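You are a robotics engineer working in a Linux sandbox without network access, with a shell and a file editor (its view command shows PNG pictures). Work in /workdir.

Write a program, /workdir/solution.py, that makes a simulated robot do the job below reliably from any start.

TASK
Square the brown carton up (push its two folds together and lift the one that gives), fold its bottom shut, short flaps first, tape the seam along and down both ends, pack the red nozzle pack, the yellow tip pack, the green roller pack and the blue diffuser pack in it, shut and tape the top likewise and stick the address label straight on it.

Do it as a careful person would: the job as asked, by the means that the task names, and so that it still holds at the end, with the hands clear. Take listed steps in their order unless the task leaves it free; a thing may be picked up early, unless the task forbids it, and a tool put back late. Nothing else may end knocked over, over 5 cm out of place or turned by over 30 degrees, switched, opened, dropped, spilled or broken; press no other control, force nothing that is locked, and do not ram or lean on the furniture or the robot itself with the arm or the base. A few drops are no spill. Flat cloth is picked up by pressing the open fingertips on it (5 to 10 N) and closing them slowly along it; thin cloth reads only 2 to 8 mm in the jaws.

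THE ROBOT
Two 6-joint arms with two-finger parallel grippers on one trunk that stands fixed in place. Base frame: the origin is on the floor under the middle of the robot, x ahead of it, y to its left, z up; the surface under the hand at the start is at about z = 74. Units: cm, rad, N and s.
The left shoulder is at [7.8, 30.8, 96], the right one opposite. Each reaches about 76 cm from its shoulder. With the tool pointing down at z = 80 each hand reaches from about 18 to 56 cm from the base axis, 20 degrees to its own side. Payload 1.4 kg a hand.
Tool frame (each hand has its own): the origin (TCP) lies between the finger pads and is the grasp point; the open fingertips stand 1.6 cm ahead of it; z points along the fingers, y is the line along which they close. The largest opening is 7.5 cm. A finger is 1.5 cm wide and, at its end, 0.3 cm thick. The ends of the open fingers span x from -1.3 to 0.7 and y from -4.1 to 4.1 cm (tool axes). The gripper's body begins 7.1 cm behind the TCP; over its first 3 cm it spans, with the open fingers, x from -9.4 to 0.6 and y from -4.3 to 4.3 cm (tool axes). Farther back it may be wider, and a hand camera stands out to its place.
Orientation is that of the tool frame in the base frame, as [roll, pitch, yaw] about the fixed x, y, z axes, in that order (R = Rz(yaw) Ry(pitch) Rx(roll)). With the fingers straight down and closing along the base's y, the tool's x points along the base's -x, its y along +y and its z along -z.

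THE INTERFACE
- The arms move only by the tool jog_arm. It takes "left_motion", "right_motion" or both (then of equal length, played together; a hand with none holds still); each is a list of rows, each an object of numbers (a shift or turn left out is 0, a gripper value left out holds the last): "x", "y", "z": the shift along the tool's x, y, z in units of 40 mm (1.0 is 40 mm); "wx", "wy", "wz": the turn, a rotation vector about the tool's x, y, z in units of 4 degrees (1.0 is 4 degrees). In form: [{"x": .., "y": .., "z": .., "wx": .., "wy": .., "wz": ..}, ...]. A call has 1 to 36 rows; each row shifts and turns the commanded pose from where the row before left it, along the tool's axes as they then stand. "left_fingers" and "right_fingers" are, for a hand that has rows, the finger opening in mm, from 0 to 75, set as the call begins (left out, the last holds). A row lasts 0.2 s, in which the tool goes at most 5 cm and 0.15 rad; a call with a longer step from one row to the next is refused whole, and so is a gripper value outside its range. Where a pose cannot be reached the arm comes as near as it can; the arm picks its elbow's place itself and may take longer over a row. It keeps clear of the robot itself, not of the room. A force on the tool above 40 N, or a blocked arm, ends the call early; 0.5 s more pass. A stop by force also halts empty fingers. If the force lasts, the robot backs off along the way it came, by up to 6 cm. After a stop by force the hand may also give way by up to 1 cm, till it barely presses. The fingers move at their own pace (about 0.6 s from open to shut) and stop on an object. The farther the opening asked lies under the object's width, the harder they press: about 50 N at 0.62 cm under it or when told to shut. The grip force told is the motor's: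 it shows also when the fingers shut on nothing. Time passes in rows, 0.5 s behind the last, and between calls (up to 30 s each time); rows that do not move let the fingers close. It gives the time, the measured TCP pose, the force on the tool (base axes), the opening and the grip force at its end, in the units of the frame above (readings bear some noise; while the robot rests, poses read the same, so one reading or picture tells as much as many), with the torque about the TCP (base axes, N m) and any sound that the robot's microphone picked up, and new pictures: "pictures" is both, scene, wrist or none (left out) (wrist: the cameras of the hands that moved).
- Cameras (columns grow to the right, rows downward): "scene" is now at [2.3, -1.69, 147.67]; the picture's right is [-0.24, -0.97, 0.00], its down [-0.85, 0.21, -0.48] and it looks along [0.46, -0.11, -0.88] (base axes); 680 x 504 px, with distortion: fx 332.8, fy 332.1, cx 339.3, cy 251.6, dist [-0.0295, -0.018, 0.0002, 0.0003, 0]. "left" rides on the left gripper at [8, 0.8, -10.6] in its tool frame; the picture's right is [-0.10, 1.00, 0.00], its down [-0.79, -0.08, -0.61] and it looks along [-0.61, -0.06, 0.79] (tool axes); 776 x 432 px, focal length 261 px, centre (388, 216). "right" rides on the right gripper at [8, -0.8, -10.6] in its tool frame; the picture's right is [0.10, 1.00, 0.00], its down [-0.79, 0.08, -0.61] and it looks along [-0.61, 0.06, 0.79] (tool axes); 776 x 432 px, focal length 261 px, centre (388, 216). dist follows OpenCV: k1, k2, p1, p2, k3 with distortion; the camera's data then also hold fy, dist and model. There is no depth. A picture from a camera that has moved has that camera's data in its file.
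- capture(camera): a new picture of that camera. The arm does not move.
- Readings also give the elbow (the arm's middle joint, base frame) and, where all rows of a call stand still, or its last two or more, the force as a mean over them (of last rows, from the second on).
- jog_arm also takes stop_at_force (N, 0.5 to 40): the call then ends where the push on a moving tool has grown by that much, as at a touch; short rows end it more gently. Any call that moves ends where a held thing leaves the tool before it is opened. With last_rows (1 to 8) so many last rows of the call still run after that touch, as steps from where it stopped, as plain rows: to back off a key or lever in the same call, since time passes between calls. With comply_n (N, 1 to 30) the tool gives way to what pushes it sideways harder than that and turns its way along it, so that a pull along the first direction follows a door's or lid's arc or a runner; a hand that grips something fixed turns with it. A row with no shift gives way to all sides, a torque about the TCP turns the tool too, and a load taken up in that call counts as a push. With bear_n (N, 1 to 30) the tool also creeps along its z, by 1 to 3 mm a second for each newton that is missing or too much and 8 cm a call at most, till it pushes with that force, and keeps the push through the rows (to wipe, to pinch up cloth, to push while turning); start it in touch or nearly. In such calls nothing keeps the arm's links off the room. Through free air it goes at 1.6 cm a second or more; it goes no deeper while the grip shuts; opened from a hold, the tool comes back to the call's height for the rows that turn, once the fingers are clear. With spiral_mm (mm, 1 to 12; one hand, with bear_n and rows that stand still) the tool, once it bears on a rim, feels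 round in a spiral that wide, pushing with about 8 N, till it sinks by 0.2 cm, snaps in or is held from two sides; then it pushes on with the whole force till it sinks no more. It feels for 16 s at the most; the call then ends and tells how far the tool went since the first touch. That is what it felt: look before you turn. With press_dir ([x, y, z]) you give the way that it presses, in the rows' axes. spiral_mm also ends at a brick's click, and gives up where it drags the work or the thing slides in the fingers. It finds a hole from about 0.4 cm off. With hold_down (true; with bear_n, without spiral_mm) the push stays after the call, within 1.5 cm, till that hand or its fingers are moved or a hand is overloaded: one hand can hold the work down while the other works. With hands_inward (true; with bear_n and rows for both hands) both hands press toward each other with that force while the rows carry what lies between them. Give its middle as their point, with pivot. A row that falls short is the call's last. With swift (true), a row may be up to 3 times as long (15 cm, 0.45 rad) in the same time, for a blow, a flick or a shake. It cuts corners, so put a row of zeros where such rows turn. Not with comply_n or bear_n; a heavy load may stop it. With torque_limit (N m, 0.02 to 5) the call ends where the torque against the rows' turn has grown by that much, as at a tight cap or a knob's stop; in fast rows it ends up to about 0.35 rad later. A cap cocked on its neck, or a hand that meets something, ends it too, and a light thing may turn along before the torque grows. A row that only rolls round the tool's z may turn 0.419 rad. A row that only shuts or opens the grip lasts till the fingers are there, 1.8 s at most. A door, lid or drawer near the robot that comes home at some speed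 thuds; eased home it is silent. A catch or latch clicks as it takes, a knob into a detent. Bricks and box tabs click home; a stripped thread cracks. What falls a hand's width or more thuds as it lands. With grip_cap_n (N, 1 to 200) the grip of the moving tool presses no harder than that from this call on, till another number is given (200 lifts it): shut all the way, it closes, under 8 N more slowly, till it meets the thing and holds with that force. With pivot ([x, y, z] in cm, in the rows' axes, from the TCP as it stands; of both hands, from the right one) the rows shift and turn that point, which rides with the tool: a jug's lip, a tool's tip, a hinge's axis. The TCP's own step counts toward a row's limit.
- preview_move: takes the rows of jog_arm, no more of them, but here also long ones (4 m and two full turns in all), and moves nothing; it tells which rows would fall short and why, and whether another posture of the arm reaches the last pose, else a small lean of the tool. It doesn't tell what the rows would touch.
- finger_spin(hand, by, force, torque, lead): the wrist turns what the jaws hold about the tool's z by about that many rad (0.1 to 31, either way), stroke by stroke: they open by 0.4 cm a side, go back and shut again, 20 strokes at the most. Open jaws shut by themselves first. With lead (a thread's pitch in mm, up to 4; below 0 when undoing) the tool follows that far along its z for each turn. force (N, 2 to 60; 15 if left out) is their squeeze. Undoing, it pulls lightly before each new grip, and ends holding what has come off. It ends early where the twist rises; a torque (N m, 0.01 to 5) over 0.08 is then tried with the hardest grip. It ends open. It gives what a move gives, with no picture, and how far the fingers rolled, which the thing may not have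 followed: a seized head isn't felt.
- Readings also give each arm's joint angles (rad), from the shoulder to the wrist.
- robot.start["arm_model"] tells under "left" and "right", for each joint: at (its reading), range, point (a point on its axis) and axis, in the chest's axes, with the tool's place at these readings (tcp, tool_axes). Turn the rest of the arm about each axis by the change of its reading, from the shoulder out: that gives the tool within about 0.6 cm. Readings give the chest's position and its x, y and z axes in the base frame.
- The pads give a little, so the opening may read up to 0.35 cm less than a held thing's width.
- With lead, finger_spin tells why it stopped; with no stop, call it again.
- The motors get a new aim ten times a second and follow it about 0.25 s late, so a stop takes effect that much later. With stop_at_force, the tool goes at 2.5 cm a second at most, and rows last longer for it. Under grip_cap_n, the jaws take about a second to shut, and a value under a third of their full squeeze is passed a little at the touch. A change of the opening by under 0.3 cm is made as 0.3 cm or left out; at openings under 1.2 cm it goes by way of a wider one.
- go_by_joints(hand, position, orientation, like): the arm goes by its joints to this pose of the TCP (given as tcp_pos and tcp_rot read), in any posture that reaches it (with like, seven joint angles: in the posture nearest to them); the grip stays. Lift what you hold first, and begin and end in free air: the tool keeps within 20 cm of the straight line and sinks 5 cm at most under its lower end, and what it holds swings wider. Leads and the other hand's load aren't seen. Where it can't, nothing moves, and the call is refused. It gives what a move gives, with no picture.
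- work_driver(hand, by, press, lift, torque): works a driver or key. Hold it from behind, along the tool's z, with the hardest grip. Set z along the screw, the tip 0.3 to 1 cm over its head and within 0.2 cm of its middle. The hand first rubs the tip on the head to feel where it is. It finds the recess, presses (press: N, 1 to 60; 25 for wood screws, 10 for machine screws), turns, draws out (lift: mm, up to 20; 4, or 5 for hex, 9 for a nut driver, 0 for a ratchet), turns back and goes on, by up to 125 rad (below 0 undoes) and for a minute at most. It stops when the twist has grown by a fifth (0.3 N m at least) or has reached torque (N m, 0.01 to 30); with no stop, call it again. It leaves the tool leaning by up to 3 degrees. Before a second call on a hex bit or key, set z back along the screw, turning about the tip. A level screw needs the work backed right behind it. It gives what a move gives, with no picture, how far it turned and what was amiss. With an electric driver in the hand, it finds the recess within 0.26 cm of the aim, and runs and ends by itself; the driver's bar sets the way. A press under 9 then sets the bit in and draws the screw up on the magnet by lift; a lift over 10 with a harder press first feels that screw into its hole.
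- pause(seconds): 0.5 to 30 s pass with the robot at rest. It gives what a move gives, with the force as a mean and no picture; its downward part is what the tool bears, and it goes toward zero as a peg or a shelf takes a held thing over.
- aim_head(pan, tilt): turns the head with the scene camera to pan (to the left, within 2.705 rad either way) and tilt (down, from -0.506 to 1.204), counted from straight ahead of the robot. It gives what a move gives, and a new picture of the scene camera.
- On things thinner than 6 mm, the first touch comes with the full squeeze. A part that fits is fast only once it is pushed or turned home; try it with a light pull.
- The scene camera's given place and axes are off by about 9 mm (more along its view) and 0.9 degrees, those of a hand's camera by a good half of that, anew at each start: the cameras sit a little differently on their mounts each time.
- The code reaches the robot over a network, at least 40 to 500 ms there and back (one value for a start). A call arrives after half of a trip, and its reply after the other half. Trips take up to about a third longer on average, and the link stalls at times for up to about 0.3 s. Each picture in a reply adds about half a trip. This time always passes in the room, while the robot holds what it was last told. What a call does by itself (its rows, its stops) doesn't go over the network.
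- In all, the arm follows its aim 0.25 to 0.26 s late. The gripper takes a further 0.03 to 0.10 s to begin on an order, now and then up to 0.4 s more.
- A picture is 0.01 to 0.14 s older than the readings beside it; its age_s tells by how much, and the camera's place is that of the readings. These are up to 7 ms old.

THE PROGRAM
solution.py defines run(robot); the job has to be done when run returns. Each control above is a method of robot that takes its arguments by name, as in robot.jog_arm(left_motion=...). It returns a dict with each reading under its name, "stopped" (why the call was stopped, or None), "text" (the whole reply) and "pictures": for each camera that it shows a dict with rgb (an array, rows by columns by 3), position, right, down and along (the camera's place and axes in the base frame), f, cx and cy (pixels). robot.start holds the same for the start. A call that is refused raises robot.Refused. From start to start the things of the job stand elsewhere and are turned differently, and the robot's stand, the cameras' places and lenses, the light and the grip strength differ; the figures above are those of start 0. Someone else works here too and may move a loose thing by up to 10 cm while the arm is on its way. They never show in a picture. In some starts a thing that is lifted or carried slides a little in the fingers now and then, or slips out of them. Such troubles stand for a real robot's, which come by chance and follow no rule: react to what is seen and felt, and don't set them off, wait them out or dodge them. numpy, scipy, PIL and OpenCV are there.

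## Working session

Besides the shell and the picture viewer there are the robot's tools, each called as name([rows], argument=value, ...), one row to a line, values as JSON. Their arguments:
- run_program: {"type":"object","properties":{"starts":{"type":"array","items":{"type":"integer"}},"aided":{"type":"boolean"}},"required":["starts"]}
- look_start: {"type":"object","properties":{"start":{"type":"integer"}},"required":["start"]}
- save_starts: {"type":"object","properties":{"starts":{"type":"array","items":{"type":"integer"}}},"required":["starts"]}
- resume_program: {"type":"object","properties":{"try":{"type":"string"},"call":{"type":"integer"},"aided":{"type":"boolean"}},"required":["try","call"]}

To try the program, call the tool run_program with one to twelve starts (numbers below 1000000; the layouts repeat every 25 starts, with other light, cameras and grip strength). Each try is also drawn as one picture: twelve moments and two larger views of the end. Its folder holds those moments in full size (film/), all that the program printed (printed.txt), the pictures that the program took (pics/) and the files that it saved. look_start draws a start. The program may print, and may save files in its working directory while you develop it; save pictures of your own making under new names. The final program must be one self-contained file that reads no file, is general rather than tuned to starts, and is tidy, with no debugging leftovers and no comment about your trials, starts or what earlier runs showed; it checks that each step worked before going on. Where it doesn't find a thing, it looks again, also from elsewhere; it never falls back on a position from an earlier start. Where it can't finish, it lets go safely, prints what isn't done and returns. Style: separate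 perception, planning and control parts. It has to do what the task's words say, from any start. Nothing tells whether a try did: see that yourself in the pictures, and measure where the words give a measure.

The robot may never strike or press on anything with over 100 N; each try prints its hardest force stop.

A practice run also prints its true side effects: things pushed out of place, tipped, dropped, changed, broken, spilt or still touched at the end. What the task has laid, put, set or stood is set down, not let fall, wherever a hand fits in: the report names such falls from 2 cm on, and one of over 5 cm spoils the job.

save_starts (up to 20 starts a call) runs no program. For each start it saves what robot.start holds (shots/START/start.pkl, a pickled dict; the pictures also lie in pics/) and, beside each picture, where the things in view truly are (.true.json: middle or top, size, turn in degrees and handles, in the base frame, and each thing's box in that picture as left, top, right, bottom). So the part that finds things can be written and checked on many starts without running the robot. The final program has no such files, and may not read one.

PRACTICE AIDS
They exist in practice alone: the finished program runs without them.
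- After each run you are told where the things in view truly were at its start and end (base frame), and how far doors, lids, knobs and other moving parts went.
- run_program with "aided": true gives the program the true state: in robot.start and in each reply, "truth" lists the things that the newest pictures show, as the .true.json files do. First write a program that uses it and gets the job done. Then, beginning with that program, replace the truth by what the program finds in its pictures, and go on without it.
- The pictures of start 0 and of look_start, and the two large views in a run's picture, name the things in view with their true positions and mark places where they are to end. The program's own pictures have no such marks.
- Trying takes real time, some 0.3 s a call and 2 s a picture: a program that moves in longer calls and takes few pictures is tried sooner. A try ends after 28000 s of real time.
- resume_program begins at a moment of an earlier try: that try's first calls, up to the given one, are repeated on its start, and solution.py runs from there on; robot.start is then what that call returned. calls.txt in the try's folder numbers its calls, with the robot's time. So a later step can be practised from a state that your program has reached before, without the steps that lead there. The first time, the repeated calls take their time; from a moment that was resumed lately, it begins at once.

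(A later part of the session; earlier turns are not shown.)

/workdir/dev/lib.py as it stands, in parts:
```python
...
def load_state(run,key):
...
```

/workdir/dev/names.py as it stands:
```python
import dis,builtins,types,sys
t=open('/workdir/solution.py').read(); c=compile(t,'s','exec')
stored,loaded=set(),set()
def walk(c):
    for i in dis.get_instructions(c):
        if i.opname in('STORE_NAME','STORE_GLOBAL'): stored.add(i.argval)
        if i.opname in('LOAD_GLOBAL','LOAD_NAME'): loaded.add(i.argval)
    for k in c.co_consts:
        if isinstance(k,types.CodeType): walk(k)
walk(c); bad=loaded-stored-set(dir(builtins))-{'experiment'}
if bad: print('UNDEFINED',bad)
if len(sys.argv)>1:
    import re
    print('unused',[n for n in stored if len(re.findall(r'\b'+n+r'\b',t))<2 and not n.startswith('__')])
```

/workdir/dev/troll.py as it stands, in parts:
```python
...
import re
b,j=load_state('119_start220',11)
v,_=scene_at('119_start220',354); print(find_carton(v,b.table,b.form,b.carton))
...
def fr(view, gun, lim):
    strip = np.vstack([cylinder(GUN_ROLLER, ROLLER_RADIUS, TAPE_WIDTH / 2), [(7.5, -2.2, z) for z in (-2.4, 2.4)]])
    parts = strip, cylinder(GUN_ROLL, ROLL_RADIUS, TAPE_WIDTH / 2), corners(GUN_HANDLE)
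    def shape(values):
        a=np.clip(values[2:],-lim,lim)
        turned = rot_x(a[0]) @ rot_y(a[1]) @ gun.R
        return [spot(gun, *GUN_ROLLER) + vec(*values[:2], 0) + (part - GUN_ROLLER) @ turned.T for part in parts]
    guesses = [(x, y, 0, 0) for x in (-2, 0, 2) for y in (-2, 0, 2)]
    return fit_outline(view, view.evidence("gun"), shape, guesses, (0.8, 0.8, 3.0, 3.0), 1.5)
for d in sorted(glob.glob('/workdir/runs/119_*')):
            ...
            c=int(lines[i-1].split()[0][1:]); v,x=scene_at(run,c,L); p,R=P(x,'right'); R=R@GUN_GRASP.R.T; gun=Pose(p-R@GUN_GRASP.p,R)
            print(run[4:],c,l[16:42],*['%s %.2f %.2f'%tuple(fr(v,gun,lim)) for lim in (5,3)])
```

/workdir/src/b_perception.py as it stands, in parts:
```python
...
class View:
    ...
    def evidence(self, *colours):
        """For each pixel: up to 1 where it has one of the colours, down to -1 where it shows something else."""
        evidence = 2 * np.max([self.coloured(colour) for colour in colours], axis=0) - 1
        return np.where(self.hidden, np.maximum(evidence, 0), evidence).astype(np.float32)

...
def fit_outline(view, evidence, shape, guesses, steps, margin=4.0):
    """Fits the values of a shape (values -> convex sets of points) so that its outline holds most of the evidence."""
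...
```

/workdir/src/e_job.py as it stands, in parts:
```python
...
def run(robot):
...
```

View /workdir/v/m.png

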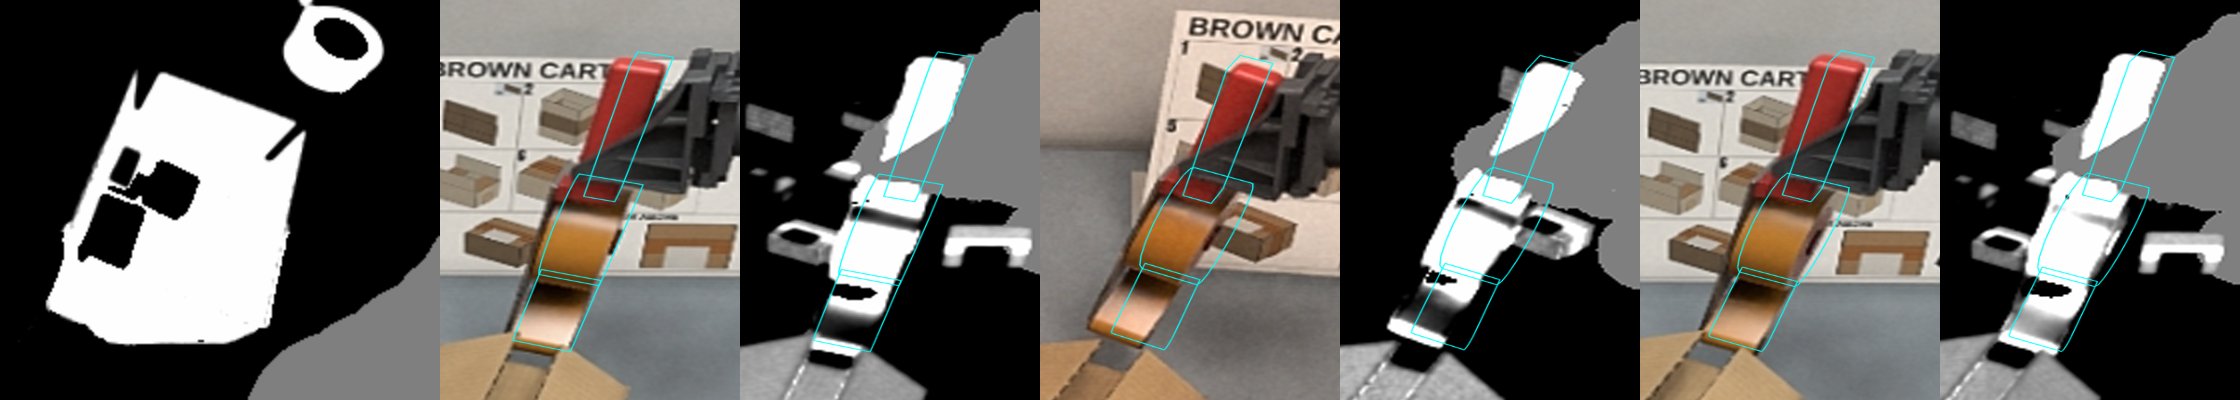

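```bash
cd /workdir && grep -n "def plan_shift" -A32 src/c_poses.py; grep -n "def laying_pose" -B22 -A48 src/c_poses.py; grep -n "def packing_way" -A22 src/c_poses.py
cd dev; python3 - <<'E'
s=open('troll.py').read()
s=s[:s.index("b,j=load_state('119_start220'")]+s[s.index("def fr("):]
s=s.replace('a=np.clip(values[2:],-lim,lim)','a=values[2:]').replace('''return fit_outline(view, view.evidence("gun")''','''ev=view.evidence("gun")
    ev=np.maximum(ev, cv2.morphologyEx((ev>0.8).astype(np.uint8), cv2.MORPH_CLOSE, np.ones(lim))*2.0-1).astype(np.float32)
    return fit_outline(view, ev''').replace("for lim in (5,3)","for lim in ((17,1),(21,1))").replace("119_*","11[69]_*")
s=s.replace("print(run[4:],c,l[16:42],*['%s %.2f %.2f'%tuple(fr(v,gun,lim)) for lim in ((17,1),(21,1))])","print(run[9:],c,l[16:40],*['%s %.2f'%(np.round(f[0],1),f[2]) for f in [fr(v,gun,lim) for lim in ((17,1),(23,1))]])")
open('troll.py','w').write(s)
E
python3 troll.py | tail -42
```

```text
209:def plan_shift(box, goal, form, blocks):
210-    """Where the box can be slid and turned to, the goal or part of the way, with the frames and holds for it; or None.
211-    A standing box is held by that pair of walls which faces the hands best."""
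212-    for part, (aside, least) in itertools.product((1.0, 0.6, 0.35), ((0.0, 0.04), (-4.5, 0.04), (0.0, 0.0), (-4.5, 0.0))):
213-        place = between(box, goal, part)
214-        turns = sorted((0, -90, 90) if form.standing else (0,), key=lambda turn: abs(yaw_of(between(box, place, 0.5).R) + turn))
215-        for turn in turns[:2]:
216-            frames = [Pose(frame.p + frame.R @ rot_z(turn) @ vec(aside, 0, form.firm), frame.R @ rot_z(turn)) for frame in sweep(box, place)]
217-            holds = plan_holds(frames, [hold._replace(half=HALF_WIDTH) if turn else hold for hold in LEVEL_HOLDS], form.solid(box), blocks, least)
218-            if holds:
219-                return place, frames, holds
220-    return None
221-
222-
223-def plan_roll(start, end, ahead, carton, blocks):
224-    """Frames and holds that roll the box forward onto the face that lies ahead of the grip; None if none do."""
225-    high = start.p[2] - TABLE
226-
227-    def edge(angle):
228-        return rot_y(angle) @ vec(ahead, 0, -high)
229-
230-    def landed(angle):
231-        return Pose(spot(end, -high, 0, 0) - end.R @ edge(angle), end.R)
232-
233-    for turn in (90, 85, 80, 75, 70):
234-        frames = [start]
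235-        for t in np.linspace(0, 1, 7):
236-            p, R = between(start, landed(turn), t)
237-            frames.append(Pose(vec(*p[:2], TABLE + 1.5 - edge(turn * t)[2]), R @ rot_y(turn * t)))
238-        frames += [Pose(landed(angle).p - UP * sink, end.R @ rot_y(turn)) for angle, sink in ((turn, 0), (45 + turn / 2, 0.3), (90, 0.3))]
239-        holds = plan_holds(frames, ROLLING_HOLDS, carton, blocks, 0.03)
240-        if holds:
241-            return frames, holds
588-        if margin <= 0:
589-            return margin
590-        swept = min(gap_between(box_block(frame, 1), blocks) for frame in sweep(station, box))
591-        return min(margin, swept / 15, 0.04 + folding_fitness(box, top, blocks))
592-
593-    places = [on_table(x, y, yaw) for x in np.arange(38, 51, 1.0) for y in np.arange(-15, 4, 1.5) for yaw in (55, 57, 59, 61)]
594-    return best_of(places, rate, lambda box: 0.002 * norm(box.p - vec(43.0, -10.0, TABLE)) + 0.002 * abs(yaw_of(box.R) - 59))
595-
596-
597-# --- The label ---
598-
599-# How the label is held: the hand's azimuth as seen from the label, how steeply it dips, and the camera's side.
600-Pinch = namedtuple("Pinch", "swing dip camera")
601-LABEL_OVERLAP = 1.8
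602-
603-
604-def label_pose(label, pinch, along, height=0.0):
605-    """The left hand with its fingertips that far onto the label."""
606-    tip = spot(label, along - LABEL_LENGTH / 2, 0, FEEDER_HEIGHT + height)
607-    return placing(tip, leaning(yaw_of(label.R) + pinch.swing, 90 - pinch.dip, pinch.camera))
608-
609-
610:def laying_pose(box, pinch, back, height, turn=0.0):
611-    """The left hand holding the label by its end over the box's top."""
612-    tip = spot(box, 0, LABEL_LENGTH / 2 - LABEL_OVERLAP + back, UPRIGHT + height)
613-    return placing(tip, leaning(yaw_of(box.R) - 90 + pinch.swing + turn, 90 - max(pinch.dip, 22), pinch.camera))
614-
615-
616-def plan_label(label, box, blocks, table):
617-    """A place for the box, best where it stands, and a pinch with which the label can be taken and laid on it; or None."""
618-    def rate(option):
619-        place, pinch = option
620-        solid = box_block(place, UPRIGHT)
621-        taking = [label_pose(label, pinch, along, height) for along, height in ((LABEL_OVERLAP, 0), (-2.5, 0), (-6, 5))]
622-        laying = [laying_pose(place, pinch, back, height) for back, height in ((0, 1.2), (0, 7), (7, 3))]
623-        margin = min(reach_margin("left", *taking, *laying), 0.1 + edge_distance(table, corners(solid)) / 30)
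624-        if margin < 0:
625-            return margin
626-        margin = min(margin, fitness("left", taking, hand_balls("left", 3.0), [solid], blocks),
627-                     fitness("left", laying, hand_balls("left", 0.0), blocks, [solid]) + 0.05, gap_between(solid, blocks) / 15)
628-        return margin if margin < 0 or place is box or holdable(*place.p[:2], yaw_of(place.R)) else -1.0
629-
630-    @functools.lru_cache(maxsize=None)
631-    def holdable(*place):
632-        frame = on_table(*place)
633-        return plan_holds([shifted(frame, UP * shut_form(UPRIGHT).firm)] * 2, LEVEL_HOLDS, box_block(frame, UPRIGHT), blocks, 0.02)
634-
635-    pinches = [Pinch(*values) for values in itertools.product((0, -10, 10, -20, 20, -30, 30), (14, 20, 26), (1, -1))]
636-    places = [box] + [on_table(box.p[0] + x, y, yaw) for x in (-6, -3, 0) for y in range(-24, 13, 3) for yaw in (0, 15, 30, 45)]
637-    return best_of(list(itertools.product(places, pinches)), rate,
638-                   lambda option: 0.001 * (abs(option[1].swing) + 2 * abs(option[1].dip - 18)) + 0.002 * norm(option[0].p - box.p)
639-                   + 0.08 * (option[0] is not box))
640-
641-
642-def plan_dab(box, blocks):
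643-    """The pose of the shut right hand that presses on a point of the label, as a function of that point and the force."""
644-    def pose(axes, across, along, height, force=0.0):
645-        point = spot(box, across, along, UPRIGHT + height)
646-        return bearing("right", placing(point, box.R @ pointing(*axes)), (point, -UP * force))
647-
648-    def rate(axes):
649-        return 0.2 + fitness("right", [pose(axes, x, y, 0.0) for x in (-2.2, 2.2) for y in (-4.0, 4.0)], hand_balls("right", 0.0), blocks)
650-
651-    axes = max(itertools.product((20, 30, 40, 50), (20, 0, -20, -40)), key=lambda axes: min(rate(axes), 0.3) - 0.001 * (axes[0] - axes[1]))
652-    return functools.partial(pose, axes)
407:def packing_way(box, slot):
408-    """The left hand's poses from above the open box down to a slot."""
409-    low = BOX_FLOOR + GRIP_HEIGHT
410-    return [packing_pose(box, *place) for place in ((0, -5.6, 22.0, 6, 38), (0, -6.1, 11.5, 3, 36),
411-            (slot.across, slot.along - 0.2, low + 3.5, slot.lean, slot.pitch), (slot.across, slot.along, low, slot.lean, slot.pitch))]
412-
413-
414-def peering_pose(box):
415-    """The left hand's camera over the floor of the open box."""
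416-    return packing_pose(box, 2.0, 2.0, 22.0, 18, 10)
417-
418-
419-def plan_station(blocks, table):
420-    """Where the box stands while it is rolled and packed and its short flaps are folded."""
421-    def rate(box):
422-        packing = [pose for slot in SLOTS.values() for pose in packing_way(box, slot)]
423-        rating = min(0.06 + edge_distance(table, corners(box_block(box, 0))) / 25, 0.04 + gap_between(block_on(box, (26, 24, 1)), blocks) / 25,
424-                     0.04 + fitness("left", packing, hand_balls("left", 0.0), blocks),
425-                     *(0.04 + tucking_fitness(box, top, blocks) for top in (BOTTOM_UP, UPRIGHT)))
426-        grip = shifted(box, UP * HALF_WIDTH)
427-        return rating if rating > 0.03 and plan_roll(grip, box, BOTTOM_UP - ROLLING_GRIP, box_block(box, 0), blocks) else 0.0
428-
429-    places = [on_table(x, y, 0) for x in range(34, 52) for y in range(-9, 6)]
105 379  [-0.7  0.3  0.5  1.4] m [-0.6  0.3  0.3  0.8] 0.76 [-0.7  0.3  0.5  1.3] 0.83
106 193  [-0.   0.4  0.4  0. ] m [-0.1  0.4  0.7  0.5] 0.85 [-0.   0.4  0.3 -0.6] 0.89
106 404  [-0.1  0.4  0.2  0.5] m [-0.1  0.3  0.   0.6] 0.78 [0.  0.3 0.3 0.8] 0.85
107 182  [-0.8 -0.1  0.4  0.4] m [-0.7 -0.2  0.  -0.2] 0.75 [-0.7 -0.2  0.1 -0. ] 0.86
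107 400  [-0.4 -0.3  0.5  0.8] m [-0.4 -0.2  0.7  1.4] 0.76 [-0.5 -0.2  1.   1.8] 0.85
108 177  [-0.9  0.8 -0.2 -2. ] m [-1.   0.9 -0.1 -1.6] 0.78 [-1.   0.8 -0.5 -1.7] 0.84
108 396  [-1.2  0.6  0.2 -0.5] m [-1.2  0.6  0.2 -0.5] 0.72 [-1.2  0.6  0.1 -0.6] 0.82
110 178  [-0.7  0.4 -0.2 -1.2] m [-0.8  0.4  0.  -0.3] 0.80 [-0.7  0.3 -0.2 -0.7] 0.89
110 384  [-1.1  0.5  0.5  0.6] m [-1.1  0.4  0.5  0.7] 0.77 [-1.1  0.4  0.5  0.7] 0.85
111 189  [-0.5  0.3  0.1 -1. ] m [-0.5  0.3  0.  -0.9] 0.78 [-0.4  0.2 -0.1 -1. ] 0.87
111 408  [-0.6  0.2  0.5  0.2] m [-0.6  0.2  0.5  0.2] 0.82 [-0.6  0.2  0.5  0.2] 0.86
116 251  [-0.8  0.   0.7 -1.5] m [-0.8  0.   0.8 -1.6] 0.76 [-0.9 -0.   0.5 -1.3] 0.82
116 460  [-0.4  0.4  0.7 -1.4] m [-0.5  0.4  0.8 -0.9] 0.78 [-0.5  0.4  0.9 -0.9] 0.87
9 219  [-0.4  0.5 -0.  -2.4] m [-0.4  0.5  0.  -2.2] 0.81 [-0.4  0.5 -0.  -2.1] 0.86
9 430  [-0.6  0.3 -0.  -1.4] m [-0.7  0.3  0.5 -0.2] 0.75 [-0.6  0.2  0.  -0.8] 0.83
204 196  [-1.   0.5 -1.4 -1.7] m [-1.   0.5 -1.5 -2. ] 0.78 [-1.1  0.5 -1.3 -1.5] 0.88
204 417  [-0.8  0.4 -0.8 -0.7] m [-0.7  0.3 -1.1 -0.9] 0.76 [-0.8  0.4 -0.5  0.1] 0.83
212 169  [-0.5  0.3  0.2 -1. ] m [-0.5  0.3  0.2 -1. ] 0.76 [-0.6  0.4  0.7  0.3] 0.85
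212 399  [-0.3  0.3  0.8  0.5] m [-0.3  0.4  0.8  0.6] 0.73 [-0.3  0.4  1.   0.6] 0.82
214 193  [-0.7  0.4 -0.6 -1. ] m [-0.7  0.3 -0.8 -1. ] 0.80 [-0.8  0.4 -0.6 -0.5] 0.90
214 416  [  6.3  -0.6  -2.  -15. [ 3.3  0.7  0.6 -9.5] 0.77 [ 0.3  2.   3.7 -2.4] 0.85
214 439  [-1.   0.7  0.4  0. ] m [-1.   0.8  0.5  0.2] 0.85 [-1.   0.8  0.5  0.1] 0.88
215 164  [ 0.6  0.4 -1.1 -2. ] m [-0.4  0.7  0.1  2. ] 0.83 [-0.3  0.6 -0.2  1.6] 0.90
215 255  [-0.4  0.5  0.5  2. ] m [-0.8  0.5  0.4  2.6] 0.85 [-0.8  0.5  0.6  2.7] 0.88
215 486  [-0.4  0.2  0.3  1.3] m [-0.4  0.1  0.2  1.4] 0.75 [-0.5  0.2  0.4  1.7] 0.85
217 206  [  4.8  -1.5  -6.1 -13. [  4.6  -1.4  -6.  -13.2] 0.86 [-1.1  0.7 -1.2  0.2] 0.91
217 231  [  4.9  -1.3  -6.1 -13. [  5.1  -1.4  -6.3 -14.2] 0.87 [-0.8  0.7 -1.5 -0.9] 0.89
217 262  [-0.6  1.1 -0.4 -0.1] m [-0.6  1.1 -0.6 -0.6] 0.87 [-0.6  1.1 -0.6 -0.3] 0.89
217 492  [-0.6  0.8 -0.2  0.7] m [-0.6  0.8 -0.2  0.8] 0.78 [-0.4  0.8 -0.1  0.4] 0.85
218 166  [-0.8  0.4  0.8 -0.2] m [-0.8  0.4  0.8 -0.1] 0.77 [-0.8  0.4  0.4 -0.9] 0.87
218 387  [-0.6  0.3  0.4  0.5] m [-0.7  0.3  1.   2.9] 0.76 [-0.7  0.3  0.9  2.4] 0.85
219 187  [-0.6  0.3  0.6  0.4] m [-0.5  0.3  0.3 -0.2] 0.78 [-0.5  0.2 -0.4 -1.5] 0.88
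219 407  [ 0.   0.3  0.2 -0.4] m [-0.   0.3  0.1  0.2] 0.78 [ 0.   0.3 -0.  -0.4] 0.87
220 194  [-0.8  0.1  1.3  2.3] m [-0.7  0.   1.3  2.5] 0.76 [-0.7  0.1  0.7  0.8] 0.87
221 233  [-0.6  0.2  1.1  0.9] m [-0.7  0.2  1.2  1. ] 0.76 [-0.7  0.2  1.2  1. ] 0.86
221 324  [-0.3  0.3  0.5 -0.8] m [-0.4  0.3  0.8  0. ] 0.78 [-0.4  0.3  0.9  0.2] 0.87
221 534  [-0.6  0.6  1.  -0.2] m [-0.6  0.6  1.  -0.2] 0.83 [-0.6  0.6  1.  -0.3] 0.88
222 197  [-0.4  0.6  0.3  0.1] m [-0.4  0.7  0.3 -0.2] 0.87 [-0.4  0.7  0.4 -0.1] 0.90
223 193  [-0.5 -0.1  0.1  0.1] m [-0.5 -0.2 -0.9 -1.6] 0.77 [-0.4 -0.2  0.6  1.5] 0.86
223 401  [-0.5  0.1  1.1  1.3] m [-0.5 -0.   0.5  0.2] 0.83 [-0.4 -0.   0.7  0.5] 0.87
224 201  [-0.4  0.5  0.5  1.9] m [-0.5  0.4  0.5  1.8] 0.78 [-0.4  0.5  0.6  1.6] 0.87
224 464  [-0.3  0.7  0.7  0.4] m [-0.3  0.6  0.7  0.5] 0.75 [-0.2  0.6  0.7  0.1] 0.85
```

```bash
cd /workdir && wc -l src/*.py && cat ed.py && cat mk.sh && cat mkdev.py
```

```text
   352 src/a_geometry.py
   551 src/b_perception.py
   133 src/c_planning.py
   652 src/c_poses.py
   189 src/d_control.py
   848 src/e_job.py
  2725 total
def sub(f,a,b):
    f="/workdir/src/"+{"a":"a_geometry","b":"b_perception","c":"c_planning","p":"c_poses","d":"d_control","e":"e_job"}[f]+".py"
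    t=open(f).read(); assert t.count(a)==1,(f,a,t.count(a)); open(f,"w").write(t.replace(a,b))
def cut(f,a,b,new):
    """replace from the start of a up to the start of b"""
    f="/workdir/src/"+{"a":"a_geometry","b":"b_perception","c":"c_planning","p":"c_poses","d":"d_control","e":"e_job"}[f]+".py"
    t=open(f).read(); assert t.count(a)==1,(f,a,t.count(a)); i=t.index(a); j=t.index(b,i+1) if b else len(t); open(f,"w").write(t[:i]+new+t[j:])
cd /workdir; cat src/a_geometry.py src/b_perception.py src/c_planning.py src/c_poses.py src/d_control.py src/e_job.py "$@" > solution.py
#!/usr/bin/env python3
# mkdev.py [stop_after] [run step|cNN|nNN] [extras]
import sys,glob,pickle,base64,subprocess
subprocess.run(['sh','/workdir/mk.sh','dev/wrap.py']+sys.argv[4:])
t=open('/workdir/solution.py').read()
if len(sys.argv)>1 and sys.argv[1]!='-': t=t.replace('STOP_AFTER = None','STOP_AFTER = '+sys.argv[1])
if len(sys.argv)>3 and sys.argv[2]!='-':
    d=glob.glob(f'/workdir/runs/{sys.argv[2]}*')[0]; S=pickle.load(open(d+'/states.pkl','rb')); key=sys.argv[3]
    if key[0]=='n':
        n=int(key[1:]); L={e[0]:e for e in pickle.load(open(d+'/log.pkl','rb'))}
        s=list(max((s for s in S.values() if s[1]<=n),key=lambda s:s[1])); s[1]=n
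        k=max(k for k in L if k<=n and 'left_tcp_pos' in L[k][3]); s[3]={a:b for a,b in L[k][3].items() if a!='truth'}
        aim=L[min(n+1,max(L))][4]
        s[2][1]['arms'][1]['aim']=('@dict',{h:('@nt','Pose',[('@np',v.tolist(),v.shape) for v in a]) for h,a in aim.items()})
        s[2][1]['eyes'][1]['head']=None
    else: s=S[int(key) if key.isdigit() else key]
    t=t.replace('RESUME = None','RESUME = '+repr(base64.b64encode(pickle.dumps(tuple(s),2)).decode())); print('resume',d,'call',s[1])
open('/workdir/solution.py','w').write(t); compile(t,'solution.py','exec')
subprocess.run(['python3','/workdir/dev/names.py'])
```

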